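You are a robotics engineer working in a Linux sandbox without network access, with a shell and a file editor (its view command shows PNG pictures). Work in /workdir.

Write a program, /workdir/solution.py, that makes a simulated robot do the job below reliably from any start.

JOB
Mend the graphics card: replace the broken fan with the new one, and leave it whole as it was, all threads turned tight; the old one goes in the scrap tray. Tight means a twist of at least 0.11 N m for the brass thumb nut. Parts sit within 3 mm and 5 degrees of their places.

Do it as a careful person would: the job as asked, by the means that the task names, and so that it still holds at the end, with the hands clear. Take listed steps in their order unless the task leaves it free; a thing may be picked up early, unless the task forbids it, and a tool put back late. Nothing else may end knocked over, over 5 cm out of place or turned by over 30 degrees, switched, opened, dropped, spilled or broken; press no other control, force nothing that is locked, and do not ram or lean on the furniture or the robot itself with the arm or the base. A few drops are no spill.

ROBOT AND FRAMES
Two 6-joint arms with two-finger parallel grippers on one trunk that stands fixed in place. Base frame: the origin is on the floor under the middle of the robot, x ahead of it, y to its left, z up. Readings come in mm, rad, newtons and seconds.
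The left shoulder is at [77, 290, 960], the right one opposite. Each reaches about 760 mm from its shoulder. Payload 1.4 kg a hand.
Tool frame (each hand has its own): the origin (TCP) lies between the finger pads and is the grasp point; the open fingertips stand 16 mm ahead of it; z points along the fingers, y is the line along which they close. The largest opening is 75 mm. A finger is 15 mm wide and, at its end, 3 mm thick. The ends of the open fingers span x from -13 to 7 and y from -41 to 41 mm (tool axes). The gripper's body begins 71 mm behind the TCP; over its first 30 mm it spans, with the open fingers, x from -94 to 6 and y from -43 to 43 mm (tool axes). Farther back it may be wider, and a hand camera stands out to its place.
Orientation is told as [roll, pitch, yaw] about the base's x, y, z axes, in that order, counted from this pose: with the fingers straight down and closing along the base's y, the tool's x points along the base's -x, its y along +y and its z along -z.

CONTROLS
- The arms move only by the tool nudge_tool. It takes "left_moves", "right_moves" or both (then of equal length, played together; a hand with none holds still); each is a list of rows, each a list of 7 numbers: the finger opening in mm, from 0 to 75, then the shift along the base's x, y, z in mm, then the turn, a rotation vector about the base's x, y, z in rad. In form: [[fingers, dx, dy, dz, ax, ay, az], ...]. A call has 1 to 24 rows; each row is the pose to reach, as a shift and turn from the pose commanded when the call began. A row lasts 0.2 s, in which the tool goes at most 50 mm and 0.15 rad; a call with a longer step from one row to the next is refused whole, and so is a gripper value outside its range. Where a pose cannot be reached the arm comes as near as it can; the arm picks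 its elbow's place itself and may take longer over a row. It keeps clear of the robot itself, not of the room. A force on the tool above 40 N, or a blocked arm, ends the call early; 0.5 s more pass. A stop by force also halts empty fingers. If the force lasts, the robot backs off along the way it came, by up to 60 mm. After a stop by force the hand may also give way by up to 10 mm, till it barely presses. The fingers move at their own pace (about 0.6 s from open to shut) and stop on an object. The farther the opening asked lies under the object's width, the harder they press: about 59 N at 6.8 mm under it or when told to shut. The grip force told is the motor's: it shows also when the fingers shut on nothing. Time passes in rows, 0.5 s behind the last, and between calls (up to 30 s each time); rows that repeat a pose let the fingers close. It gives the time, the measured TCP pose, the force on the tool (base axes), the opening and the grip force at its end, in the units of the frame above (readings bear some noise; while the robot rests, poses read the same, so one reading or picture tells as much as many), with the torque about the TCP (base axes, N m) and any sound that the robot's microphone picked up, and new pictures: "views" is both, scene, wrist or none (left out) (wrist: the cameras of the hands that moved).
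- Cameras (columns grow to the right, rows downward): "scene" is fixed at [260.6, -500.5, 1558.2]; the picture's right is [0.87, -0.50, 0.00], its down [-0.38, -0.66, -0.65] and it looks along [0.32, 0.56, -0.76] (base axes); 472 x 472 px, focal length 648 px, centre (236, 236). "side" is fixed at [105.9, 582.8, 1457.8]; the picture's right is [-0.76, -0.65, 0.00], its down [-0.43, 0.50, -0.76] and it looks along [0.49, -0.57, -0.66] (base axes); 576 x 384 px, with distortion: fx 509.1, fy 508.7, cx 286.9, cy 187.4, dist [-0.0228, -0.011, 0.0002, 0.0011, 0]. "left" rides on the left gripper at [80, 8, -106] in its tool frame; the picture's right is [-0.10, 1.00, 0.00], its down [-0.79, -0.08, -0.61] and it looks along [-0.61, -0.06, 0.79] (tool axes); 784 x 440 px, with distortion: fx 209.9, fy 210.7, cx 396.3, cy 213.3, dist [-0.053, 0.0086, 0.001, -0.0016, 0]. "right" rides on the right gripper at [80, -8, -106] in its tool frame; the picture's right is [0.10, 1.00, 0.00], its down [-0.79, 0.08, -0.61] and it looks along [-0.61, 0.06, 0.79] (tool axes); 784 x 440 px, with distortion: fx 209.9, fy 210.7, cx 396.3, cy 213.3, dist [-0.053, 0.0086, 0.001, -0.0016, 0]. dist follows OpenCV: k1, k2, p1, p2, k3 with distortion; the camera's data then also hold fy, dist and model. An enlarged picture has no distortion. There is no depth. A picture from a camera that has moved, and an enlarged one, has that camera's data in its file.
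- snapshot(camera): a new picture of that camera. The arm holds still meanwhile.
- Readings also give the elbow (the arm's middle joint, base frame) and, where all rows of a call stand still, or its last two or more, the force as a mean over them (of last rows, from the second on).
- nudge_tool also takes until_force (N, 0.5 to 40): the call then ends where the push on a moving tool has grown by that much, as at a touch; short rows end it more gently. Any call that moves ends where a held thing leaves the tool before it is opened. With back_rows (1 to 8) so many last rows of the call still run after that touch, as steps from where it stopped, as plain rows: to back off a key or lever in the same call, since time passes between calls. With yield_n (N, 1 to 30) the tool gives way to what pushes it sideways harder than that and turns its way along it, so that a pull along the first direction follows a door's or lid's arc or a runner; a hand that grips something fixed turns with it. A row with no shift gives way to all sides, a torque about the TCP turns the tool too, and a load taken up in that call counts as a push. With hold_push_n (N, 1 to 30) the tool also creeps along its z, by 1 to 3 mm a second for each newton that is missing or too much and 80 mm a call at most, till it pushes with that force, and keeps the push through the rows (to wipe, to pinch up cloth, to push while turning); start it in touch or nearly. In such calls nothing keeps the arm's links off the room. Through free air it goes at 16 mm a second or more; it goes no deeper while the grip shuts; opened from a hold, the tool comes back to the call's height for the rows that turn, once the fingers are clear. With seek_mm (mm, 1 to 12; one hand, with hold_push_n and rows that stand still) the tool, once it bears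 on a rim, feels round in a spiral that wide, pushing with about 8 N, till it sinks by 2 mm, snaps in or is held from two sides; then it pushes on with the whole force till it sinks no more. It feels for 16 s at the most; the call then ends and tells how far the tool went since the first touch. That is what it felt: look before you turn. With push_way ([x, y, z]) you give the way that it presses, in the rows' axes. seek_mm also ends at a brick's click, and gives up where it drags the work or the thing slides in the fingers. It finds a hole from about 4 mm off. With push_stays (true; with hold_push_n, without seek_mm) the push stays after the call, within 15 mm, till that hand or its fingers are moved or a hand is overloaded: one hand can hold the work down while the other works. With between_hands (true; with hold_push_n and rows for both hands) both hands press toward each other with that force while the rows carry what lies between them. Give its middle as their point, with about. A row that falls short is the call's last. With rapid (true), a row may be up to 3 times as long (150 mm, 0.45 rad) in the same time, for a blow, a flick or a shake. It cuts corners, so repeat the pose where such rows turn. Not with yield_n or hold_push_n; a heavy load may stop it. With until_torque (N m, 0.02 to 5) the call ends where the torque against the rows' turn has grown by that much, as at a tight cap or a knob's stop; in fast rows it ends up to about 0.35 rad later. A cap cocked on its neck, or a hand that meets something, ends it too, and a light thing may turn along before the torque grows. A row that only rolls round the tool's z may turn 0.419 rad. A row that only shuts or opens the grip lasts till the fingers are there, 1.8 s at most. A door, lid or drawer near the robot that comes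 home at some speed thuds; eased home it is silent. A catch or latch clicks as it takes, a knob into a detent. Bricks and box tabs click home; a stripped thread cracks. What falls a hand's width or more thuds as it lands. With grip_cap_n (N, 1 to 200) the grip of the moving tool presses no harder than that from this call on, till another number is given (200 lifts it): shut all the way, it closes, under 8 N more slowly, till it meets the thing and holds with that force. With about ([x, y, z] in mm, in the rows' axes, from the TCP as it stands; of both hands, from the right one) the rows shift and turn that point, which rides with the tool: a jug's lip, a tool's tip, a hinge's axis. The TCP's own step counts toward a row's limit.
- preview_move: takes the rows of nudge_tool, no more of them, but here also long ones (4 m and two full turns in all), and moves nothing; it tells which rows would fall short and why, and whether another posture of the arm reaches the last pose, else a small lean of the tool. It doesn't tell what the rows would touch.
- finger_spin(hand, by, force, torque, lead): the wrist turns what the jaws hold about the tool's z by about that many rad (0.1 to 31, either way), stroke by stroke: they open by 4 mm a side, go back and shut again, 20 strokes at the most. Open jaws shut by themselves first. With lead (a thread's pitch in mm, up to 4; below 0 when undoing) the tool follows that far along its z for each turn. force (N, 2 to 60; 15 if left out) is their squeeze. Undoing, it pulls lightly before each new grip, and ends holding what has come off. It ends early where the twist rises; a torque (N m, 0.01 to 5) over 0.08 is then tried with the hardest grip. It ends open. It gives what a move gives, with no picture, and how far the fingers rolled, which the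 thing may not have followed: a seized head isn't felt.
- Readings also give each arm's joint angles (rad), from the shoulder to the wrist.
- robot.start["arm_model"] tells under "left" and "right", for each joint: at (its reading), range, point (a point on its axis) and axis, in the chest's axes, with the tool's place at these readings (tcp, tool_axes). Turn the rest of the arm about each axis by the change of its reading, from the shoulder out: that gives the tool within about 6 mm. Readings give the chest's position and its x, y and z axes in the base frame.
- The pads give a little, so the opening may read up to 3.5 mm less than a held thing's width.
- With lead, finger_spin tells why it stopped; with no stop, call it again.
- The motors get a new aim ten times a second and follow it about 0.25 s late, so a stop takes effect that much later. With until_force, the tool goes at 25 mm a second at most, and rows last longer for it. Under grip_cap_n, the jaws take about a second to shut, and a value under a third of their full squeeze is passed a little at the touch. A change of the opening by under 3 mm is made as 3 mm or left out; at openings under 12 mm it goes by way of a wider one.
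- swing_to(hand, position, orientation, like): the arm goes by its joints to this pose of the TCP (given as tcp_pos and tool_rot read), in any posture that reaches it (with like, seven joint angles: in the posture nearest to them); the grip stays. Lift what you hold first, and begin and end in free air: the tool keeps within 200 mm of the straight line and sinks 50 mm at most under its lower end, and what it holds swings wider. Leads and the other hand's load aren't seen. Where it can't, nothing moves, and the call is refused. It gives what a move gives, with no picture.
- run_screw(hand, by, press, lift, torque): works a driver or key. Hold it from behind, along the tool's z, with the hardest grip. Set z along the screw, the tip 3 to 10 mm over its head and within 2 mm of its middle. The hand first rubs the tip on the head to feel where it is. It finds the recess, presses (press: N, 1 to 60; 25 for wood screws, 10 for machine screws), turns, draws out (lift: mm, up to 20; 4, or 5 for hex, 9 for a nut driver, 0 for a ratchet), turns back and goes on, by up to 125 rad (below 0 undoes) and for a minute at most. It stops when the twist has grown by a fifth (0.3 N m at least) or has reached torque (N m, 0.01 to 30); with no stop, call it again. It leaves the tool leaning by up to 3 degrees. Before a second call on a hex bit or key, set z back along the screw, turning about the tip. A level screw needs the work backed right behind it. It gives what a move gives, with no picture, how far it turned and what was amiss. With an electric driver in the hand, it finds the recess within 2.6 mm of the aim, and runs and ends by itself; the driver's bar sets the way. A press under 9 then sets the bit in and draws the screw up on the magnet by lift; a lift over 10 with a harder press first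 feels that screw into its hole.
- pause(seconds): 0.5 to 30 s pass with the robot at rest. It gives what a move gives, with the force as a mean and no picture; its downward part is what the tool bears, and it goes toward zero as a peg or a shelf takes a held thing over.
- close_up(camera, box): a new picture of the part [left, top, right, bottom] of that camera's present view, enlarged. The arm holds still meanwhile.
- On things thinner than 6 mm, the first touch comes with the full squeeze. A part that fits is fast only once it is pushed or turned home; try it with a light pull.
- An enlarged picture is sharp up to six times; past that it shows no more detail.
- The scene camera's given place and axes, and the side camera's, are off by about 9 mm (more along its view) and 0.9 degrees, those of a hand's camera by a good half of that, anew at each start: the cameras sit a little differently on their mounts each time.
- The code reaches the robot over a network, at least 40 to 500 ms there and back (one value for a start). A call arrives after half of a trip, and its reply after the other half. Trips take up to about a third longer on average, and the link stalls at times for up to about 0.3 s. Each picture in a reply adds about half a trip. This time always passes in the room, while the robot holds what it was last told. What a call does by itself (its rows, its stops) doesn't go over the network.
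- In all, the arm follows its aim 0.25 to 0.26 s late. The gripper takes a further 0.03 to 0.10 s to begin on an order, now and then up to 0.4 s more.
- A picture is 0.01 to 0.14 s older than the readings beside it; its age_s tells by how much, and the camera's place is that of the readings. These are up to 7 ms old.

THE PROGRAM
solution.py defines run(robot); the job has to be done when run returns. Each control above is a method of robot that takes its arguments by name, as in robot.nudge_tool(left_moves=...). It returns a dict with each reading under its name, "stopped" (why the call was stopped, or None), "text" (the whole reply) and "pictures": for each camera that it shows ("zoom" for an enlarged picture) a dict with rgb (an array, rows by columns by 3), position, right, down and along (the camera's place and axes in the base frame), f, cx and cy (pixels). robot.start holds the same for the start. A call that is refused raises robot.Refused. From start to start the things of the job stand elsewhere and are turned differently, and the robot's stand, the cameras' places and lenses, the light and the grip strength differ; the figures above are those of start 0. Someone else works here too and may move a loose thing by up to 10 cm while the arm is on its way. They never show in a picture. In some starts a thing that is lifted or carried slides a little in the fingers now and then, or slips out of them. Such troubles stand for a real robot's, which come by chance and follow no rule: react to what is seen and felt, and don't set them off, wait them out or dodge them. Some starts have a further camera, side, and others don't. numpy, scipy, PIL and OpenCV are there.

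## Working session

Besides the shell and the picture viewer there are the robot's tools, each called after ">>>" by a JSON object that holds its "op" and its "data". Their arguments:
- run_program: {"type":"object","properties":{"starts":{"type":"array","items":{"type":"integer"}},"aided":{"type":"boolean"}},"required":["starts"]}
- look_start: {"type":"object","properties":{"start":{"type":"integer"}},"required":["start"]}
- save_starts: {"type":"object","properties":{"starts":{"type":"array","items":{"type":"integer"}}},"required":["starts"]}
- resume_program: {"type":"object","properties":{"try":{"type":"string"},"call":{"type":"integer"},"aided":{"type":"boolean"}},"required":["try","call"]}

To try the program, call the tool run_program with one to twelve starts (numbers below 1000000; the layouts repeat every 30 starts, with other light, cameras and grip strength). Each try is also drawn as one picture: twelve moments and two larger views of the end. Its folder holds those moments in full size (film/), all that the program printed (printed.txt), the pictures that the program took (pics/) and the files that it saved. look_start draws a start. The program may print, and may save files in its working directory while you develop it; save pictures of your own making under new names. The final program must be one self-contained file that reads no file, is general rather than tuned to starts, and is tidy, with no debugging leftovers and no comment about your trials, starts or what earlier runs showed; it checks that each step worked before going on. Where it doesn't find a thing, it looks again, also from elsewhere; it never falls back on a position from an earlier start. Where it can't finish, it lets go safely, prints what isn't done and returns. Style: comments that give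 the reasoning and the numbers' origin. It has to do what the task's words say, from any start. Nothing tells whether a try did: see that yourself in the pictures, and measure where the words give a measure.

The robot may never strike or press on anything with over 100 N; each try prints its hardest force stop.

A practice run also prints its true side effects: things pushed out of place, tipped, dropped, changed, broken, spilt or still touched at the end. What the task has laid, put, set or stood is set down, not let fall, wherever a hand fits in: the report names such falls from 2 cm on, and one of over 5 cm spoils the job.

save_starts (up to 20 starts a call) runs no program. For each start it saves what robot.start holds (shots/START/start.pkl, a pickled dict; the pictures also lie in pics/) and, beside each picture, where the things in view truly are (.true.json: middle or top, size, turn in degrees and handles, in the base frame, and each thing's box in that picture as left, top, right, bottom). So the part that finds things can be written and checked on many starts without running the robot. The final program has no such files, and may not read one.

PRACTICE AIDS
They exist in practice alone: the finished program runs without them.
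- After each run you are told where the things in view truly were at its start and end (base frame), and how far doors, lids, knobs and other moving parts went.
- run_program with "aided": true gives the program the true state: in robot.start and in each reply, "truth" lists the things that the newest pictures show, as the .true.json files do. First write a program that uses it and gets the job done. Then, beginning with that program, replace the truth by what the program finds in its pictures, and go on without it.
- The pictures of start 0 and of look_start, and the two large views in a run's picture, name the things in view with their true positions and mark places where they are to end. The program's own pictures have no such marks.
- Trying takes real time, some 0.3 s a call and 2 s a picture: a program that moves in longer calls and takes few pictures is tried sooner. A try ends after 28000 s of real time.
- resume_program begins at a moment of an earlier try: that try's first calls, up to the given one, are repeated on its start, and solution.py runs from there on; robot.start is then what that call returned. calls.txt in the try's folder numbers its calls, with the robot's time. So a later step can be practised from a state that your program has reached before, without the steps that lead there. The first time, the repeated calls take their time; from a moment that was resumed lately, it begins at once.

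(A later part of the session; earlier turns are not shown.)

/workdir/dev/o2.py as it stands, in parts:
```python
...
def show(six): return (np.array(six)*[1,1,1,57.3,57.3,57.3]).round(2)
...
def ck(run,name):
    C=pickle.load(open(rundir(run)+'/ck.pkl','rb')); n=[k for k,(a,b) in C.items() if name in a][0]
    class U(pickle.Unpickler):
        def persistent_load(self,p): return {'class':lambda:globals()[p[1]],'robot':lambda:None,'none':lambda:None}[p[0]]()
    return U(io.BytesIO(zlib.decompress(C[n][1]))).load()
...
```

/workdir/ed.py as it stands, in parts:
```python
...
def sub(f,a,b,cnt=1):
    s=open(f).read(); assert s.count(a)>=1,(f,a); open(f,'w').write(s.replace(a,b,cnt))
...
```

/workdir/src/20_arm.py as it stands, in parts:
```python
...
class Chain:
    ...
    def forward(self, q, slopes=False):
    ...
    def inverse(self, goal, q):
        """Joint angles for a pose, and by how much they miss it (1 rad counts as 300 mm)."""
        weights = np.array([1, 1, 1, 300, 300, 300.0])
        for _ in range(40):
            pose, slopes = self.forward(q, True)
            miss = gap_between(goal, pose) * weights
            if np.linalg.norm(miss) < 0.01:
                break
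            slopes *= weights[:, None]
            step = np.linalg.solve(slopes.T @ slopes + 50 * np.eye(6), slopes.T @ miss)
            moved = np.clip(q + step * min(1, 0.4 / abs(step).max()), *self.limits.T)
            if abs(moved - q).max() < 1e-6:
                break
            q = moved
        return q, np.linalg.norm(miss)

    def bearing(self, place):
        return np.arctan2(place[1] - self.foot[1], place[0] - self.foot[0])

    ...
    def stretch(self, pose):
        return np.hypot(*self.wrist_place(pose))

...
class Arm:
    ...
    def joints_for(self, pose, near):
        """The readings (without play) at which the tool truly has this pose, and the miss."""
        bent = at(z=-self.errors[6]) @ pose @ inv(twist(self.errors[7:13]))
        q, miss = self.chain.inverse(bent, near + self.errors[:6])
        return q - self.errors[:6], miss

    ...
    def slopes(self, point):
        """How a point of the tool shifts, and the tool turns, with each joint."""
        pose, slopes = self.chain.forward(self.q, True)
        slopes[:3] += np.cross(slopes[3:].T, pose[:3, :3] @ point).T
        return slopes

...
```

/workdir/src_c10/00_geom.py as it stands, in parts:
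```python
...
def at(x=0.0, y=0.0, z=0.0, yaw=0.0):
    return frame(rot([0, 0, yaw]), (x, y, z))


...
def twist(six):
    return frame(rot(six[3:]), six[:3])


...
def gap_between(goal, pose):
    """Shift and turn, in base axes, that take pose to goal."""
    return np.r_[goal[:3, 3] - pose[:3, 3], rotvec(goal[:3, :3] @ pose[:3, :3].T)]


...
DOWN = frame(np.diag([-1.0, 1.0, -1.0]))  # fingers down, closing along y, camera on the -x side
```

```bash
cd /workdir && cat ed.py && cat dev/o2.py && cat b.sh && cat src/30_table.py && cat src/00_geom.py
```

```text
A='src/20_arm.py'; J='src/50_job.py'; T='src/15_things.py'; H='src/40_hands.py'; G='src/30_table.py'; VV='src/10_vision.py'; K='dev/hooks.py'
def sub(f,a,b,cnt=1):
    s=open(f).read(); assert s.count(a)>=1,(f,a); open(f,'w').write(s.replace(a,b,cnt))
def between(f,a,b,new):
    s=open(f).read(); i=s.index(a); j=s.index(b,i) if b else len(s); open(f,'w').write(s[:i]+new+s[j:])
import pickle,sys,glob,time,numpy as np
exec(''.join(open(f).read() for f in sorted(glob.glob('/workdir/src/*.py'))))
np.set_printoptions(suppress=True,linewidth=190,precision=2)
def load(run):
    import glob
    return pickle.load(open(glob.glob(f'/workdir/runs/{run}*')[0]+'/log.pkl','rb'))
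def rp(o,side):
    r,p,y=o[side+'_tool_rot']; return frame(rot([0,0,y])@rot([0,p,0])@rot([r,0,0]),o[side+'_tcp_pos'])@DOWN
def exact(L,side='left'):
    st=L[0][2]; ch=Chain(st['arm_model'][side],st['chest position']); C=rp(st,side); out=[]
    rq=lambda o:ch.inverse(rp(o,side),np.array(o[side+'_joint angles'])[Chain.JOINTS])[0]
    q=rq(st); c=q
    for i,(n,k,o) in enumerate(L):
        if n!='nudge_tool' or side+'_moves' not in k: continue
        r=k[side+'_moves'][-1]; C=frame(rot(r[4:])@C[:3,:3],C[:3,3]+r[1:4]); q1=rq(o)
        if o['stopped']: C=rp(o,side)
        c1=ch.inverse(C,q1)[0]; out.append(dict(i=i,n=len(k[side+'_moves']),q0=q,q1=q1,c0=c,c1=c1,o=o,k=k)); q,c=q1,c1
    return ch,out
from PIL import Image, ImageDraw
def view(L,i,hide=True):
    n,k,o=L[i]; v=View(list(o['pictures'].values())[0]); v.pose=k['pose']
    if hide: v=v.without(np.max([v.area(apply(inv(k['X']),o)) for o in finger_outlines(k['gap'])],0))
    v.k=k; v.truth=o.get('truth'); return v
def ortho(v,T,z,ur,vr,s=6,grid=10,gain=1.5):
    """T: thing->camera"""
    u,w=np.meshgrid(np.arange(ur[0],ur[1],1/s),np.arange(vr[1],vr[0],-1/s))
    P=apply(T,np.stack([u,w,0*u+z],-1)); im=cv2.remap(v.rgb,v.project(P).astype(np.float32),None,cv2.INTER_CUBIC)
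    im=Image.fromarray((255*np.clip(im/255*gain,0,1)**.8).astype(np.uint8)); d=ImageDraw.Draw(im)
    for x in range(int(np.ceil(ur[0]/grid))*grid,ur[1],grid):
        d.text(((x-ur[0])*s-6,0),str(x),fill=(255,255,0))
        for y in range(int(np.ceil(vr[0]/grid))*grid,vr[1],grid):
            px,py=(x-ur[0])*s,(vr[1]-y)*s; d.line([px-2,py,px+2,py],fill=(255,0,255)); d.line([px,py-2,px,py+2],fill=(255,0,255))
    for y in range(int(np.ceil(vr[0]/grid))*grid,vr[1],grid): d.text((0,(vr[1]-y)*s-5),str(y),fill=(255,255,0))
    return im
def overlay(v,fits,gain=1.4,scale=1):
    im=Image.fromarray((255*np.clip(v.rgb/255*gain,0,1)**.8).astype(np.uint8))
    if scale!=1: im=im.resize((int(im.width*scale),int(im.height*scale)),Image.LANCZOS)
    d=ImageDraw.Draw(im)
    for f in fits:
        sp=(v.project(apply(f.pose,f.edges.points))+.5)*scale-.5
        for p,a,s in zip(sp,f.agreed,f.shown):
            if s: d.ellipse([p[0]-1,p[1]-1,p[0]+1,p[1]+1],fill=(0,255,0) if a else (255,0,0))
    return im
def sheet(ims,cols,out='/workdir/m.png',scale=1):
    if scale!=1: ims=[i.resize((int(i.width*scale),int(i.height*scale)),Image.LANCZOS) for i in ims]
    w=max(i.width for i in ims);h=max(i.height for i in ims); S=Image.new('RGB',(w*cols,h*-(-len(ims)//cols)))
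    for k,i in enumerate(ims): S.paste(i,((k%cols)*w,(k//cols)*h))
    S.save(out)
def show(six): return (np.array(six)*[1,1,1,57.3,57.3,57.3]).round(2)
from scipy.optimize import least_squares
def bundle(views,poses,model,p,free,reaches=(5,3,2,2),fixpose=False,spread=(20,20,20,.1,.1,.1)):
    """model(p,eye,k)->Edges ; point count must not depend on p"""
    p=dict(p)
    for reach in reaches:
        data=[]
        for k,(v,T) in enumerate(zip(views,poses)):
            eye=inv(T)[:3,3]; n,f,g,s=match_edges(v,model(p,eye,k).moved(T),reach); data.append((eye,n,f,g))
        def res(x):
            q=dict(p); q.update({a:p[a]+x[i] for i,a in enumerate(free)}); r=[x[:len(free)]*.02]
            for k,(v,T,(eye,n,f,g)) in enumerate(zip(views,poses,data)):
                d=x[len(free)+6*k:][:6]; r.append(d/np.array(spread)*.3)
                r.append(np.sum((v.project(apply(T@twist(d),model(q,eye,k).points))-f)*n,1)[g])
            return np.concatenate(r)
        s=least_squares(res,np.zeros(len(free)+6*len(views)),loss='cauchy',f_scale=max(.4,reach/5),x_scale=np.r_[[1]*len(free),[1,1,1,.01,.01,.01]*len(views)],max_nfev=12)
        p.update({a:p[a]+s.x[i] for i,a in enumerate(free)}); poses=[T@twist(s.x[len(free)+6*k:][:6]) for k,T in enumerate(poses)]
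    sd=np.sqrt(np.diag(np.linalg.inv(s.jac.T@s.jac)))*.4
    print('median res',np.median(abs(s.fun)).round(2),{a:f'{p[a]:.2f}~{sd[i]:.2f}' for i,a in enumerate(free)}); return p,poses
def seg(a,b,darker,colour,n):
    a,b=np.array(a,float),np.array(b,float); return Edges(a+np.outer((np.arange(n)+.5)/n,b-a),(b-a)/np.linalg.norm(b-a),darker,colour)
def rundir(run): return glob.glob(f'/workdir/runs/{run}*')[0]
_L={}
def V(run,n,base=0,hide=True):
    """view of call n (as numbered in trace.txt)"""
    L=_L.setdefault(run,None) or load(run); _L[run]=L
    name,k,o=L[n-1-base]; key,p=next(iter(o['pictures'].items()))
    idx=sum(1 for l in L[:n-base] if l[2].get('pictures'))
    f=[sorted((x for x in glob.glob(f'{rundir(run)}/pics/*.png') if not x.split('/')[-1].startswith('000')),key=lambda x:int(x.split('/')[-1].split('_')[0]))[idx-1-sum(1 for l in L if l[2].get('pictures'))]]
    p=dict(p,rgb=np.array(Image.open(f[0]).convert('RGB'))); v=View(p)
    if 'pose' in k:
        v.pose=k['pose']
        if hide: v=v.without(np.max([v.area(apply(inv(k['X']),o)) for o in finger_outlines(k['gap'])],0))
    v.k=k; v.truth=o.get('truth'); return v
class F_:
    def __init__(s,d): s.pose=d['pose']; s.edges=Edges(d['edges'],0,0,0); s.agreed=d['agreed']; s.shown=d['shown']
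def pic(run,n,base=0,h=600,gain=1.3):
    v=V(run,n,base); im=overlay(v,[F_(d) for d in v.k.get('fits',[])],gain,h/v.height); ImageDraw.Draw(im).text((4,4),f'{run} {n}',fill=(255,255,0)); return im
def moves(run,side='left'):
    L=load(run); n=int(run.split('start')[1]); st=pickle.load(open(f"/workdir/shots/{n%30}/start.pkl",'rb'))
    ch=Chain(st['arm_model'][side],st['chest position']); out=[]
    rq=lambda o:ch.inverse(rp(o,side),np.array(o[side+'_joint angles'])[Chain.JOINTS])[0]
    o0=st if n<30 else None
    first=True
    for i,(n_,k,o) in enumerate(L):
        if n_!='nudge_tool' or side+'_moves' not in k: continue
        if o0 is None: return ch,None
        if first: C=rp(o0,side); q=c=rq(o0); first=False
        r=k[side+'_moves'][-1]; C=frame(rot(r[4:])@C[:3,:3],C[:3,3]+r[1:4]); q1=rq(o)
        if o['stopped']: C=rp(o,side)
        c1=ch.inverse(C,q1)[0]; out.append(dict(i=i+1,n=len(k[side+'_moves']),q0=q,q1=q1,c0=c,c1=c1,o=o,k=k)); q,c=q1,c1
    return ch,out
def story(run,a,b,base=0,near=None):
    L=load(run)
    for i in range(a-1-base,b-base):
        n,k,o=L[i]; T=[t for t in o.get('truth') or [] if 'centre' in t]
        f=lambda t:f"{[int(x) for x in t['centre']]} {int(t['yaw'])}/{t['tilt']}"
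        nuts=[t for t in T if 'nut' in t['name']]; card=[t for t in T if t['name']=='graphics card']
        if n=='nudge_tool' and 'left_moves' in k:
            p=np.array(o['left_tcp_pos']); nuts.sort(key=lambda t:np.linalg.norm(t['centre']-p))
            print(i+1+base,f"{len(k['left_moves']):2d}r",o['time_s'],p,'q7',o['left_joint angles'][6],'gap',o['left_finger_gap'],'F',o['left_contact_force'],'Tz',o['left_wrist_torque'][2],'| nut',f(nuts[0]) if nuts else '','card',f(card[0]) if card else '',o['stopped'] or '',[x for x in o if 'sound' in x or 'hear' in x])
def twists(run,a,b,base=0):
    L=load(run); out=[]; last=None
    for i in range(a-1-base,b-base):
        n,k,o=L[i]
        if n!='nudge_tool' or 'left_moves' not in k or o['left_finger_gap']>20: continue
        T=[t for t in o.get('truth') or [] if 'centre' in t]; p=np.array(o['left_tcp_pos'])
        nuts=sorted([t for t in T if 'nut' in t['name']],key=lambda t:np.linalg.norm(t['centre']-p)); card=[t for t in T if t['name']=='graphics card']
        if len(k['left_moves'])>1:
            out.append(f"\n{i+1+base} hand {np.degrees(o['left_tool_rot'][2]):.1f} nut {nuts[0]['yaw']:.0f} card {card[0]['yaw']:.0f} gap {o['left_finger_gap']} Tz {o['left_wrist_torque'][2]}" if nuts and card else '')
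        else: out.append(f"({np.degrees(o['left_tool_rot'][2]):.1f} {o['left_wrist_torque'][2]})")
    print(*out)
import io,zlib
def ck(run,name):
    C=pickle.load(open(rundir(run)+'/ck.pkl','rb')); n=[k for k,(a,b) in C.items() if name in a][0]
    class U(pickle.Unpickler):
        def persistent_load(self,p): return {'class':lambda:globals()[p[1]],'robot':lambda:None,'none':lambda:None}[p[0]]()
    return U(io.BytesIO(zlib.decompress(C[n][1]))).load()
def groundmap(J,extra=()):
    g=J.ground; im=np.zeros(g.mat.shape+(3,),np.uint8); im[...,0]=g.mat*100; im[...,1]=g.open*100; im[...,2]=(g.room>25)*200
    for t in J.lying(): im[t.distance(g.GRID)==0]=255
    for p in extra: im[g.cells(p)]=(255,0,0)
    return Image.fromarray(im[::-1,::-1]).resize((1000,640),0)
#!/bin/bash
# b.sh [dev file] [run folder prefix, call]  : development build
cd /workdir; cat src/*.py dev/hooks.py > solution.py
[ -n "$1" ] && [ "$1" != - ] && cat dev/$1.py >> solution.py
if [ -n "$2" ]; then python3 - "$2" "$3" >> solution.py <<'P'
import pickle,sys,glob,base64
ck=pickle.load(open(glob.glob(f'/workdir/runs/{sys.argv[1]}*')[0]+'/ck.pkl','rb')); n=int(sys.argv[2]); name,b=ck[n]
print(f'RESUME[0]=({n},{name!r},{base64.b64encode(b)!r})')
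P
fi
python3 -c "import ast;ast.parse(open('solution.py').read())"; wc solution.py


# ---------------------------------------------------------------- the table

class Ground:
    """The table seen from above: where the mat is, and how far the view over it is open."""
    CELL, CORNER = 2.5, np.array([100, -560])
    GRID = np.dstack([*(np.mgrid[:320, :500] * CELL + CORNER[:, None, None]), np.zeros((320, 500))])

    # Beyond the mat anything may stand, and the leaflet does. It rises 265 mm as it leans back
    # about 100, and the same steep slope is kept from the things on the mat.
    SLOPE = 2.5

    def __init__(self):
        self.mat, self.open = np.zeros((2, 320, 500), np.uint8)
        self.room = self.beyond = np.zeros((320, 500), np.float32)

    def cells(self, points):
        cells = np.round((np.asarray(points)[..., :2] - self.CORNER) / self.CELL).astype(int)
        return tuple(np.clip(cells, 0, np.array(self.mat.shape) - 1).T)

    def colours(self, view, z):
        """Which cells of the plane at height z a view shows, and their red, green and blue as
        logarithms relative to the mat's, which takes out the lamps' and the camera's cast."""
        points = apply(inv(view.pose), self.GRID + [0, 0, z])
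        shown = view.shows(points)
        colours = np.log(view.sample(view.project(points), view.image) + 8)
        middle = shown & (abs(self.GRID[..., :2] - [430, 50]) < [130, 250]).all(-1)  # mostly mat
        if middle.sum() < 1000:
            middle = shown
        samples = colours[middle] if middle.any() else np.zeros((1, 3))
        blueness = samples[:, 2] - samples[:, 0]
        samples = samples[blueness >= np.median(blueness) - 0.1]  # drops the floor and the table
        mat = np.median(samples - samples[:, 1:2], 0) + np.median(samples[:, 1])
        return shown, np.moveaxis(colours - mat, -1, 0)

    def seeds(self, view, thing):
        """The places where a view shows most of this thing's colour, those on the mat first."""
        z = thing.lying(0, 0, 0)[2, 3] + thing.mark[2]
        shown, colours = self.colours(view, z)
        size = int(thing.patch / self.CELL) | 1
        amount = cv2.GaussianBlur((shown & thing.tint(*colours)).astype(np.float32), (0, 0), size / 3)
        peaks = (amount > 0.06) & (amount >= cv2.dilate(amount, np.ones((size, size))))
        if thing.pose is not None:  # what has been seen before is moved or rolls only so far
            peaks &= thing.distance(self.GRID) < 200
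        return (self.GRID[peaks] + [0, 0, z])[np.argsort(-(amount + self.mat)[peaks])]

    def add(self, view, things):
        """Take in the mat that a view shows: the largest patch of its colour, in light or shade,
        together with what is known to lie on it."""
        shown, (red, green, blue) = self.colours(view, TABLE)
        blueness = cv2.GaussianBlur(blue - red, (0, 0), 1.5)
        plain = shown & (blueness > -0.04) & (blueness < 0.15) & (green > -1)  # table and paper: under -0.06
        plain = cv2.morphologyEx(plain.astype(np.uint8), cv2.MORPH_OPEN, np.ones((7, 7)))
        for thing in things:
            plain |= thing.distance(self.GRID) < 20
        outlines = cv2.findContours(plain, cv2.RETR_EXTERNAL, cv2.CHAIN_APPROX_NONE)[0]
        if not outlines:
            return
        outline = max(outlines, key=cv2.contourArea)
        cv2.fillPoly(self.mat, [cv2.convexHull(outline)], 1)
        eye = tuple(int(v) for v in self.cells(view.pose[:3, 3])[::-1])
        for point in outline[:, 0]:  # nothing tall stands between the eye and the mat that it sees
            cv2.line(self.open, eye, tuple(int(v) for v in point), 1, 2)
        self.open[self.GRID[..., 0] < 300] = 1  # where the arms themselves stand
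        self.room = cv2.distanceTransform(self.mat & self.open, cv2.DIST_L2, 5) * self.CELL
        self.beyond = cv2.distanceTransform(1 - self.open, cv2.DIST_L2, 5) * self.CELL

    def may_be_mat(self, place):
        """Whether the mat has been seen within 25 mm of this place, or has not been seen at all."""
        return self.mat[self.cells(place + corners((-25, -25, 0), (25, 25, 0)))].any() or not self.mat.any()

    def headroom(self, points, things, margin):
        """How far the lowest of these points is above what stands within margin of it."""
        beyond = self.beyond[self.cells(points)]
        tops = np.where(beyond > 0, TABLE + self.SLOPE * (beyond + margin), 0)
        for thing in things:
            top = apply(thing.pose, thing.body())[:, 2].max()
            tops = np.maximum(tops, top - self.SLOPE * np.maximum(thing.distance(points) - margin, 0))
        return (points[:, 2] - tops).min()

    def free(self, thing, pose, others, margin):
        """Whether the thing would lie on the mat here, that far from its edge and the others."""
        points = apply(pose, thing.underside())
        return (self.room[self.cells(points)].min() > margin
                and all(other.distance(points).min() > max(margin, other.berth) for other in others))

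    def places(self, near):
        """Places on the mat, 15 mm apart, the nearest first."""
        places = self.GRID[::6, ::6, :2][self.room[::6, ::6] > 30]
        return places[np.argsort(np.linalg.norm(places - near[:2], axis=1))]
"""Replace the broken fan of a graphics card.

The two thumb nuts and the shroud come off, the broken fan goes into the scrap tray, the new fan
goes onto its pins, and the shroud and the nuts go back on. A nut counts as tight when the twist
that the wrist reads says so.

The pins leave about a millimetre of play, while the arms are off by several. So:
- every thing is found by its colour and then measured by fitting its outline to a close-up;
- each hand's camera is located from its own fingers, and each sight of a thing that lies flat on
  the table teaches the arm some of its errors;
- a part is steered onto its pins by pictures that show the part and the card together;
- every joint is commanded past its aim by its friction's dead band.

Each step checks its result. After a trouble the hands are emptied, whatever has gone astray is
looked for, and the step begins again from the state that things are then in.
"""
import collections
import contextlib
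import copy
import functools
import itertools

import cv2
import numpy as np

DEG = np.pi / 180


# ---------------------------------------------------------------- geometry
# Poses are 4 x 4 matrices, lengths are in mm and angles in rad.

def rot(vector):
    return cv2.Rodrigues(np.asarray(vector, float))[0]


def rotvec(matrix):
    spin = np.array([matrix[2, 1] - matrix[1, 2], matrix[0, 2] - matrix[2, 0],
                     matrix[1, 0] - matrix[0, 1]]) / 2
    sine, cosine = np.linalg.norm(spin), (np.trace(matrix) - 1) / 2
    if sine < 1e-6:
        return spin if cosine > 0 else cv2.Rodrigues(np.ascontiguousarray(matrix))[0].ravel()
    return spin / sine * np.arctan2(sine, cosine)


def frame(matrix=None, place=(0, 0, 0)):
    pose = np.eye(4)
    pose[:3, 3] = place
    if matrix is not None:
        pose[:3, :3] = matrix
    return pose


def at(x=0.0, y=0.0, z=0.0, yaw=0.0):
    return frame(rot([0, 0, yaw]), (x, y, z))


def inv(pose):
    return frame(pose[:3, :3].T, -pose[:3, :3].T @ pose[:3, 3])


def apply(pose, points):
    return np.asarray(points, float) @ pose[:3, :3].T + pose[:3, 3]


def twist(six):
    return frame(rot(six[3:]), six[:3])


def untwist(pose):
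    return np.r_[pose[:3, 3], rotvec(pose[:3, :3])]


def gap_between(goal, pose):
    """Shift and turn, in base axes, that take pose to goal."""
    return np.r_[goal[:3, 3] - pose[:3, 3], rotvec(goal[:3, :3] @ pose[:3, :3].T)]


def yaw_of(pose):
    return np.arctan2(pose[1, 0], pose[0, 0])


def tilt_of(pose):
    return np.arccos(np.clip(pose[2, 2], -1, 1))


def wrap(angle, period=2 * np.pi):
    return (angle + period / 2) % period - period / 2


def level(pose, z=None):
    """The same place and heading, lying flat."""
    return at(pose[0, 3], pose[1, 3], pose[2, 3] if z is None else z, yaw_of(pose))


def corners(low, high):
    return np.array(list(itertools.product(*zip(low, high))), float)


def jacobian(function, steps):
    value = function(np.zeros(len(steps)))
    return value, np.stack([(function(d) - value) / d.sum() for d in np.diag(steps)], 1)


DOWN = frame(np.diag([-1.0, 1.0, -1.0]))  # fingers down, closing along y, camera on the -x side
```

```bash
cd /workdir && cat src/40_hands.py
```

```text
# ---------------------------------------------------------------- seeing and handling

# Slack for Arm.settle: sideways, height, tilt and heading.
ROUGH, FINE = (2, 3, 2 * DEG, 3 * DEG), (0.7, 1.2, 1 * DEG, 1.5 * DEG)
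LEANS = np.array([0, 12, 22, 31, 39, 45]) * DEG  # at 45 degrees the camera is 14 mm above the table
HOVER = 60       # a thing is first looked at from so far above the grip
CLEARANCE = 12   # kept while travelling: four times what the tool strays from its path
ELBOW_ROOM = 25  # kept round what is put down, for the fingers that take it again
AWKWARD = 150    # more strain than any two grips within reach have, unless the hand lacks room

Move = collections.namedtuple("Move", "strain arm grip goal")


def easiest(moves):
    return min(moves, key=lambda move: move.strain, default=Move(np.inf, None, None, None))


def along_ray(eye, pose, point, z):
    """The pose, slid along the line of sight to one of its points till that is at height z."""
    ray = apply(pose, point) - eye
    return at(*(ray * ((z - eye[2]) / ray[2] - 1))) @ pose


class Bench:
    """The two arms, what they know of the table, and how they move things about on it."""

    def __init__(self, robot):
        link = Link(robot)
        self.arms = link.arms
        self.left = self.arms[0]  # it does all the work on the card; the other one only fetches and carries
        self.room_cameras = [Camera(link, name) for name in ("scene", "side") if name in robot.start["pictures"]]
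        self.card, self.tray, self.ground = Card(), Tray("scrap tray"), Ground()
        self.things = [self.card, self.tray, *self.card.parts]
        self.parked = []

    def lying(self, but=None):
        """What lies about by itself."""
        return [thing for thing in self.things
                if thing.pose is not None and thing.in_hand is None and not thing.fitted and thing is not but]

    # ---- seeing

    def view_of(self, camera, thing, points):
        """A close-up, without what is held in front of the thing or lies on it."""
        view = camera.close_up(points)
        covers = [(arm.held, arm.pose @ arm.held.in_hand) for arm in self.arms if arm.held not in (None, thing)]
        if thing in (self.card, self.tray) and thing.pose is not None:
            covers += [(other, other.pose) for other in self.lying(thing) if thing.distance(other.pose[:3, 3]) == 0]
        for other, pose in covers:
            view = view.without(other.covers(view, inv(view.pose) @ pose))
        return view

    def is_another(self, thing, eye, place):
        """Whether what is seen there is not the thing but its twin: the card's good fan, which
        must never be taken for one of the other two, or the other nut."""
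        card = self.card
        if isinstance(thing, Fan) and card.pose is not None:
            # A fan that has fallen onto it lies higher; heights are seen to 3 % of the distance.
            off = place - apply(card.pose, card.mark)
            return np.linalg.norm(off[:2]) < 32 and off[2] < 3 + 0.03 * np.linalg.norm(place - eye)
        return isinstance(thing, Nut) and thing.in_hand is None and any(
            nut.distance(along_ray(eye, at(*place), (0, 0, 0), nut.pose[2, 3])[:3, 3]) < 8
            for nut in card.nuts if nut is not thing and not nut.missing)

    def over_another(self, thing, pose):
        return any(other.distance(pose[:3, 3]) < 5 for other in self.lying(thing))

    def match(self, view, thing, poses, span, leeway=None):
        """The thing's fit within span of any of these poses, or None."""
        leeway = leeway or thing.leeway
        spread = (span, span, span, leeway, leeway, max(leeway, 0.1))
        guesses = [inv(view.pose) @ pose for pose in poses]
        on_card = self.card.pose is not None and self.card.distance(poses[0][:3, 3]) < 10
        model = thing.face if isinstance(thing, Fan) and on_card and thing.in_hand is None else thing.edges
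        # A true fit loses up to half of its edges in shadow. A false one finds a quarter of them
        # in a narrow search and 40 % in a wide one.
        step, keep, share = (1.5, 3, 0.45) if span < 10 else (3, 6, 0.55)
        fit = search(view, model, guesses, spread, span, step, keep)
        others = thing.look_alikes if span >= 10 else ()
        fits = [fit] + [Fit(view, model, fit.pose @ other, spread, (6, 4, 3, 2, 2)) for other in others]
        fits = [fit for fit in fits if not self.is_another(thing, view.pose[:3, 3], (view.pose @ fit.pose)[:3, 3])]
        return best_fit(fit for fit in fits if thing.recognised(fit, share))

    def match_anyhow(self, view, thing, pose, span):
        """The thing's fit near this place, whichever way it is turned or tipped. It is also tried
        at other heights on the same line of sight: the arm may be off, or it may lie on another."""
        count = max(1, round(thing.period / (10 * DEG)))
        turns = thing.period * (np.arange(count) - count // 2) / count
        mark, z = at(*thing.mark), apply(pose, thing.mark)[2]

        def guesses(lifts):
            return [along_ray(view.pose[:3, 3], level(pose) @ mark @ at(yaw=turn) @ inv(mark), thing.mark, z + lift)
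                    for turn in turns for lift in lifts]

        fit = self.match(view, thing, guesses((0, 16, 32, -16)), span, thing.level_within)
        if thing.tips and not (fit and fit.share > SURE):
            tipped = [guess @ thing.tipped(tip) for guess in guesses((0, 24)) for tip in thing.tips]
            other = self.match(view, thing, tipped, span, 0.25)
            if other and other.share > 0.65:  # with more freedom, false fits also meet more edges
                return best_fit([fit, other])
        return fit

    def note(self, arm, thing, fit):
        """Take in a sighting by a hand's camera."""
        arm.learn(thing, fit)
        pose, resting = arm.camera.pose @ fit.pose, TABLE + thing.height / 2
        # A nut and the tray show their distance less well than the table's height is known.
        if thing is self.tray or (isinstance(thing, Nut) and abs(apply(pose, thing.middle)[2] - resting) < 6):
            pose = along_ray(arm.camera.pose[:3, 3], pose, thing.middle, resting)
        thing.put(pose)
        thing.seen_by = arm.camera

    def scan(self, camera, view, thing):
        """Look for a thing wherever a wide view shows its colour, and tell whether it was found."""
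        span, size = 10 + thing.patch / 4, np.linalg.norm(np.subtract(thing.body(), thing.mark), axis=1).max()
        reach, best = size + span, None
        for seed in self.ground.seeds(view, thing)[:6]:
            close = self.view_of(camera, thing, seed + corners((-reach, -reach, 0), (reach, reach, 0)))
            pose = at(*seed, 0 if thing.pose is None else yaw_of(thing.pose)) @ inv(at(*thing.mark))
            fit = self.match_anyhow(close, thing, pose, span)
            if fit and fit.share > SURE:
                best = fit
                break
            if self.ground.may_be_mat(seed):  # the floor's grain meets many edges by chance
                best = best_fit([best, fit])
        if best is None:
            return False
        if isinstance(camera, HandCamera):
            camera.arm.learn(thing, best)
        pose = camera.pose @ best.pose
        if tilt_of(pose) < 8 * DEG:  # the camera may be askew by so much
            if pose[2, 3] < TABLE + thing.height + 8 or not self.over_another(thing, pose):
                pose = along_ray(camera.pose[:3, 3], pose, (0, 0, 0), TABLE + thing.height)
            pose = level(pose)
        thing.put(pose)
        thing.seen_by = camera
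        return True

    def glance(self, arm, thing):
        """The fit of a thing that lies within some mm of its last place, or None."""
        view = self.view_of(arm.camera, thing, apply(thing.pose, thing.body(10)))
        return self.match(view, thing, [thing.pose @ at(yaw=turn) for turn in (0, -0.06, 0.06)], 7.5)

    def locate(self, arm, thing, stray=np.inf):
        """Look at a thing from near. If it is not about where it was, plans made for it are void."""
        before, fit = thing.pose, self.glance(arm, thing)
        if not fit or (fit.share < SURE and isinstance(thing, (Fan, Shroud))):
            view = self.view_of(arm.camera, thing, apply(before, thing.body(33)))
            fit = best_fit([fit, self.match_anyhow(view, thing, before, 33)])
        if not fit:
            thing.missing = True
            self.scan(arm.camera, arm.camera.snapshot(), thing)
            raise Trouble(f"the {thing.name} is not where it was")
        self.note(arm, thing, fit)
        if np.linalg.norm(apply(thing.pose, thing.body()) - apply(before, thing.body()), axis=1).max() > stray:
            raise Trouble(f"the {thing.name} has moved")

    def viewpoints(self, arm):
        """High and near the robot, clear of anything on the table: first one that looks out over
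        the mat, then the parking place, which looks down on its near side, then two more."""
        s = 1 if arm is self.left else -1
        return [at(x, s * y, z, -s * yaw) @ frame(rot([0, -lean, 0])) @ DOWN for x, y, z, yaw, lean in
                ((350, 300, 1000, 0.55, 0.7), (270, 360, 950, 0.3, 0), (350, 130, 1000, 0.1, 0.55),
                 (360, 150, 950, 0.6, 0.1))]

    def look_round(self, arm, viewpoint, wanted):
        """From one viewpoint, look for what is missing and add to the map of the mat."""
        self.travel(arm, viewpoint, 75)
        view = arm.camera.snapshot()
        for thing in wanted:
            if thing.missing or (thing is self.card and not arm.taught):
                self.scan(arm.camera, view, thing)
                view.pose = arm.camera.pose
        if arm.taught:  # before that, the view's direction is some degrees off
            self.ground.add(view, [thing for thing in self.lying() if not thing.missing])

    def find(self, wanted):
        """Look for those of these things that are missing, from everywhere there is to look."""
        for arm in self.arms:
            for viewpoint in self.viewpoints(arm):
                if any(thing.missing for thing in wanted):
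                    self.look_round(arm, viewpoint, wanted)
        for thing in wanted:
            for camera in self.room_cameras:
                if thing.missing:
                    self.park_both()
                    self.scan(camera, camera.snapshot(), thing)
            if thing.missing:
                raise Trouble(f"the {thing.name} is nowhere to be seen")

    def look_in_hand(self, arm, view=None):
        """Measure how the held thing sits in the fingers, and tell whether it was recognised."""
        thing, pose = arm.held, arm.pose @ arm.held.in_hand
        view = view or arm.camera.close_up(apply(pose, thing.body(10)))
        # The pads leave it free to slide along them and to swivel about the line between them.
        swivels = [arm.pose @ frame(rot([0, angle, 0]), (0, 0, 10)) @ at(z=-10) @ thing.in_hand
                   for angle in (0, -0.15, 0.15, -0.3, 0.3)]
        fit = self.match(view, thing, [pose], 4.5) or self.match(view, thing, swivels, 15)
        if fit:
            seen = arm.camera.seat @ fit.pose
            if isinstance(thing, Nut):  # its depth between the fingers is known better than it is seen
                seen = along_ray(arm.camera.seat[:3, 3], seen, thing.middle, apply(thing.in_hand, thing.middle)[2])
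            thing.in_hand = seen
        return bool(fit)

    # ---- planning

    def strain(self, arm, pose, thing):
        """How awkward a tool pose is for taking or leaving a thing; infinite out of reach. The
        unit is one degree of lean. A millimetre of lacking room counts as four, and one of what
        rises into the camera's line of sight as one."""
        chain, poses = arm.chain, (at(z=HOVER) @ pose, pose)
        if not all(chain.reaches(chain.canted(p, thing.cants), roll=1.8) for p in poses):  # the stop is at 2.06
            return np.inf
        fingers, body = (apply(pose, points) for points in hand_points(thing.opening))
        tip, others = apply(pose, (0, 0, FINGER_TIP)), self.lying(thing)
        sight = np.linspace(tip, apply(pose, arm.camera.seat[:3, 3]), 8)[1:4]
        beside = [other for other in others if other.distance(tip) > 0]
        room = min(self.ground.headroom(body, others, 8), self.ground.headroom(fingers, beside, 4))
        cost = (tilt_of(pose @ DOWN) / DEG + 4 * chain.roll(pose) ** 2 + 300 * max(0, chain.stretch(poses[0]) - 0.93)
                + 4 * max(0, 5 - room) + max(0, -self.ground.headroom(sight, beside, 0))
                + AWKWARD * (not all(map(chain.reaches, poses))))
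        if isinstance(thing, Fan) and self.card.distance(tip) == 0:  # only the long sides have room
            cost += 1000 * (1 - abs(pose[:3, 1] @ self.card.pose[:3, 1]))
        return cost

    def deliveries(self, thing, goals, arms, leans):
        """For each arm and grip, the move that leaves the thing at the easiest of goals. These
        are pairs of the strain that is still to come from there, and a pose."""
        moves = []
        for arm, way, lean in itertools.product(arms, range(thing.ways), leans):
            grip = thing.grip(2 * np.pi * way / thing.ways, lean)
            moves.append(easiest(Move(rest + self.strain(arm, goal @ grip, thing), arm, grip, goal)
                                 for rest, goal in goals))
        return [move for move in moves if move.strain < np.inf]

    def move_from(self, thing, start, deliveries):
        return easiest(move._replace(strain=move.strain + self.strain(move.arm, start @ move.grip, thing))
                       for move in deliveries)

    def plan(self, thing, goals, arms, leans=LEANS, relays=0):
        """The first move on the easiest way to one of goals. If no one grip will do, the thing is
        set down and taken anew on the way, so many times at the most."""
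        moves = self.deliveries(thing, [(0, goal) for goal in goals], arms, leans)
        best = self.move_from(thing, thing.pose, moves)
        for _ in range(relays):
            if best.strain > AWKWARD:
                spots = itertools.islice(self.spots(thing, thing.pose[:3, 3], np.arange(12) * 30 * DEG), 0, None, 7)
                rated = ((self.move_from(thing, spot, moves).strain, spot) for spot in spots)
                stops = list(itertools.islice((pair for pair in rated if pair[0] < AWKWARD), 120))
                moves = self.deliveries(thing, stops, self.arms, LEANS)
                best = easiest([best, self.move_from(thing, thing.pose, moves)])
        return best

    def spots(self, thing, near, yaws, margin=ELBOW_ROOM):
        """Poses at which the thing can lie on the mat, the nearest first."""
        others = self.lying(thing)
        for place in self.ground.places(near):
            for yaw in yaws:
                pose = thing.lying(*place, yaw)
                if self.ground.free(thing, pose, others, margin):
                    yield pose

    # ---- moving

    def travel(self, arm, goal, opening=None):
        """Up, over and down, and no higher than need be, so that what slips falls a short way."""
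        for other in self.arms:
            if other is not arm and other not in self.parked:
                self.park(other)
        self.parked = [other for other in self.arms if other is not arm]
        points = np.concatenate(hand_points(arm.gap if opening is None else opening))
        if arm.held:
            points = np.r_[points, apply(arm.held.in_hand, arm.held.underside())]
        path, rises = [arm.pose, *map(arm.chain.drawn_in, arm.line(goal, 25)[:-1]), goal], []
        for pose in path:
            low = apply(pose, points)
            # A loose part that has been moved unseen stands up to 20 mm high.
            room = min(self.ground.headroom(low, self.lying(), CLEARANCE), low[:, 2].min() - TABLE - 20)
            rises.append(max(0, (1 if arm.held else 3) * CLEARANCE - room))
        over = [arm.chain.drawn_in(at(z=max(rises[max(0, k - 1):k + 2])) @ pose) for k, pose in enumerate(path)]
        climb = arm.line(over[0], 15) + over[:1] * 2 if rises[0] > 3 else []  # the arm cuts corners
        arm.follow(climb + over[1:] + arm.line(goal, 15, over[-1]), opening)

    def park(self, arm):
        was_parked, self.parked = self.parked, self.arms
        try:
            self.travel(arm, self.viewpoints(arm)[1], None if arm.held else 75)
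        finally:
            self.parked = was_parked
        self.parked = [*was_parked, arm]

    def park_both(self):
        for arm in self.arms:
            if arm not in self.parked:
                self.park(arm)

    def hold(self, arm, thing):
        """Check that the shut fingers are on the thing, and from now on count it as held."""
        if not self.grips(arm, thing):
            raise Trouble(f"the fingers shut to {arm.gap} mm, which is not the {thing.name}")
        arm.held, thing.in_hand = thing, inv(arm.pose) @ thing.pose
        thing.fitted, thing.seen_by = False, arm.camera

    @staticmethod
    def grips(arm, thing):
        return -3.5 < arm.gap - thing.width < 0.7  # the pads give up to 3.5 mm

    def pick(self, arm, thing, grip):
        """Take a thing and lift it, looking at it anew from each of three heights on the way down."""
        def above(z):  # in the plane of the pads, which is not upright if the thing lies tipped
            pose = thing.pose @ grip
            return arm.chain.canted(at(*(z * (np.eye(3)[2] - pose[2, 1] * pose[:3, 1]))) @ pose, thing.cants)

        guide = self.card if thing.fitted else thing
        self.travel(arm, above(HOVER), thing.opening)
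        self.locate(arm, guide, stray=40)
        high, low = above(HOVER - 15), above(thing.depth + 9)
        arm.follow(arm.line(high, 15) + arm.line(low, 10, high))
        self.locate(arm, guide, stray=12)
        arm.settle(above(thing.depth + 9), ROUGH)
        arm.move(above(0), 4)
        if fit := self.glance(arm, guide):  # the fingers may now hide too much of it
            self.note(arm, guide, fit)
        arm.settle(above(0), FINE)
        arm.fingers(0)
        thing.put(above(0) @ inv(grip))  # canted pads tip it along
        self.hold(arm, thing)
        arm.move(at(z=24) @ arm.pose, 3)  # slowly, and far enough to clear any pins

    def let_go(self, arm):
        thing = arm.held
        thing.put(arm.pose @ thing.in_hand)
        arm.held = thing.in_hand = None
        arm.fingers(min(thing.opening, thing.width + 14))

    def set_down(self, arm, goal):
        """Lower the held thing till it stands at goal, and only then let go of it."""
        thing = arm.held

        def above(z):
            return arm.chain.canted(at(z=z) @ goal @ inv(thing.in_hand), thing.cants)

        over = above(30)
        self.travel(arm, over)
        self.look_in_hand(arm)
        # The joints are soft: the card hangs 13 mm low, and 5 mm too far presses with about 4 N.
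        near = above(8 + np.clip(over[2, 3] - arm.pose[2, 3], 0, 15))
        arm.follow(arm.line(near, 7, over) + arm.line(above(-5), 2.5, near))
        lowest, wanted = (apply(pose, thing.body())[:, 2].min() for pose in (arm.pose @ thing.in_hand, goal))
        if lowest > wanted + 6:
            self.ground.room[self.ground.cells(apply(goal, thing.underside()))] = 0
            raise Trouble(f"something is in the way of the {thing.name}")
        self.let_go(arm)
        if tilt_of(goal) < 8 * DEG:
            thing.put(level(thing.pose, goal[2, 3]))
        arm.move(at(z=HOVER - 10) @ arm.pose)

    def put_aside(self, arm):
        """Set the held thing down on the best of the free spots nearby."""
        thing, here = arm.held, arm.pose @ arm.held.in_hand
        yaws = yaw_of(here) + np.array([0, -30, 30, -60, 60, -90, 90]) * DEG
        for margin in (2 * ELBOW_ROOM, ELBOW_ROOM):  # turning the nuts can swing the card's far end by 25 mm
            rated = ((self.strain(arm, spot @ inv(thing.in_hand), thing)
                      + 0.2 * np.linalg.norm(spot[:2, 3] - here[:2, 3]), spot)
                     for spot in self.spots(thing, here[:3, 3], yaws, margin))
            choice = list(itertools.islice((pair for pair in rated if pair[0] < np.inf), 150))
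            if choice:
                return self.set_down(arm, min(choice, key=lambda pair: pair[0])[1])
        raise Trouble(f"there is no room for the {thing.name}")

    def fetch(self, thing, goals, arms, leans=LEANS):
        """Take a thing so that one of these arms can bring it to one of goals; gives the arm and
        that goal."""
        for relays in (2, 1, 0):
            move = self.plan(thing, goals, arms, leans, relays)
            if move.strain == np.inf:
                break
            self.pick(move.arm, thing, move.grip)
            if any(move.goal is goal for goal in goals):
                return move.arm, move.goal
            self.set_down(move.arm, move.goal)
        raise Trouble(f"the {thing.name} is out of reach")

    def recover(self):
        """After a trouble: empty the hands, lift them clear, and find what has gone astray."""
        for arm in self.arms:
            thing = arm.held
            if thing and not self.grips(arm, thing):
                fell = arm.pose @ thing.in_hand
                self.let_go(arm)
                thing.put(thing.lying(fell[0, 3], fell[1, 3], yaw_of(fell)))
                thing.missing = True
            if arm not in self.parked:
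                opening = None if arm.held else min(75, arm.gap + 16)
                arm.move(arm.chain.drawn_in(at(z=30 * (arm.pose[2, 3] < TABLE + 100)) @ arm.pose), 5, opening)
                for thing in self.things:
                    if thing.missing and thing.pose is not None:
                        self.scan(arm.camera, arm.camera.snapshot(), thing)
            if arm.held:
                self.put_aside(arm)
        self.find([thing for thing in self.things if thing.missing])
```

```bash
cd /workdir && python3 - <<'P'
exec(open('ed.py').read())
sub(A,"""            step = np.linalg.solve(slopes.T @ slopes + 50 * np.eye(6), slopes.T @ miss)
            moved = np.clip(q + step * min(1, 0.4 / abs(step).max()), *self.limits.T)
""","""            for _ in range(2):  # the second time without the joints that are pushed against a limit
                step = np.linalg.solve(slopes.T @ slopes + 50 * np.eye(6), slopes.T @ miss)
                moved = np.clip(q + step * 0.4 / max(0.4, abs(step).max()), *self.limits.T)
                slopes[:, moved == q] = 0
""")
P
cat > t14.py <<'P'
exec(open('dev/o2.py').read())
Jb=ck('035_start212',"screw on the thumb nut at")
a=Jb.left; ch=a.chain
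print(ch.limits[2])
upper,fore=np.diff(ch.points[1:4],axis=0)
ch.limits[2,0]=ch.zero[2]-np.arctan2(np.linalg.norm(np.cross(upper,fore)),upper@fore)+0.2
print(ch.limits[2])
for x,y,z in [(440,70,809),(460,60,809),(473,54,811),(479,47,809),(485,40,809),(495,35,809)]:
    pose=at(x,y,z,ch.bearing((x,y)))@DOWN
    q,m=a.joints_for(pose,a.q); q2,m2=a.joints_for(at(440,70,809,ch.bearing((440,70)))@DOWN,q)
    print(x,y,round(ch.stretch(pose),3),q,round(m,2),'back',round(m2,3),show(gap_between(pose,at(z=a.errors[6])@ch.forward(q+a.errors[:6])@twist(a.errors[7:13]))))
P
python3 t14.py
```

```text
[0.03 3.05]
[0.44 3.05]
440 70 0.923 [0.55 1.   1.02 1.08 1.56 0.08] 0.01 back 0.008 [ 0.  0.  0. -0. -0. -0.]
460 60 0.965 [0.55 1.14 0.75 1.21 1.56 0.08] 0.0 back 0.003 [-0.  0. -0. -0. -0. -0.]
473 54 0.993 [0.54 1.29 0.44 1.37 1.56 0.08] 0.33 back 0.001 [ 0.22 -0.13  0.05  0.02  0.03 -0.  ]
479 47 1.009 [0.55 1.3  0.44 1.35 1.56 0.08] 6.89 back 0.001 [ 4.62 -2.79  0.96  0.41  0.69 -0.  ]
485 40 1.026 [0.56 1.3  0.44 1.34 1.56 0.08] 13.73 back 0.001 [ 9.16 -5.6   1.91  0.84  1.37 -0.  ]
495 35 1.047 [0.55 1.25 0.44 1.49 1.56 0.08] 64.87 back 0.001 [ 44.75 -27.28 -30.34  -2.3   -3.78   0.  ]
```

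```bash
cd /workdir && awk 'length>120' src/*.py; ./b.sh -
```

```text
  2056  13066 103760 solution.py
```

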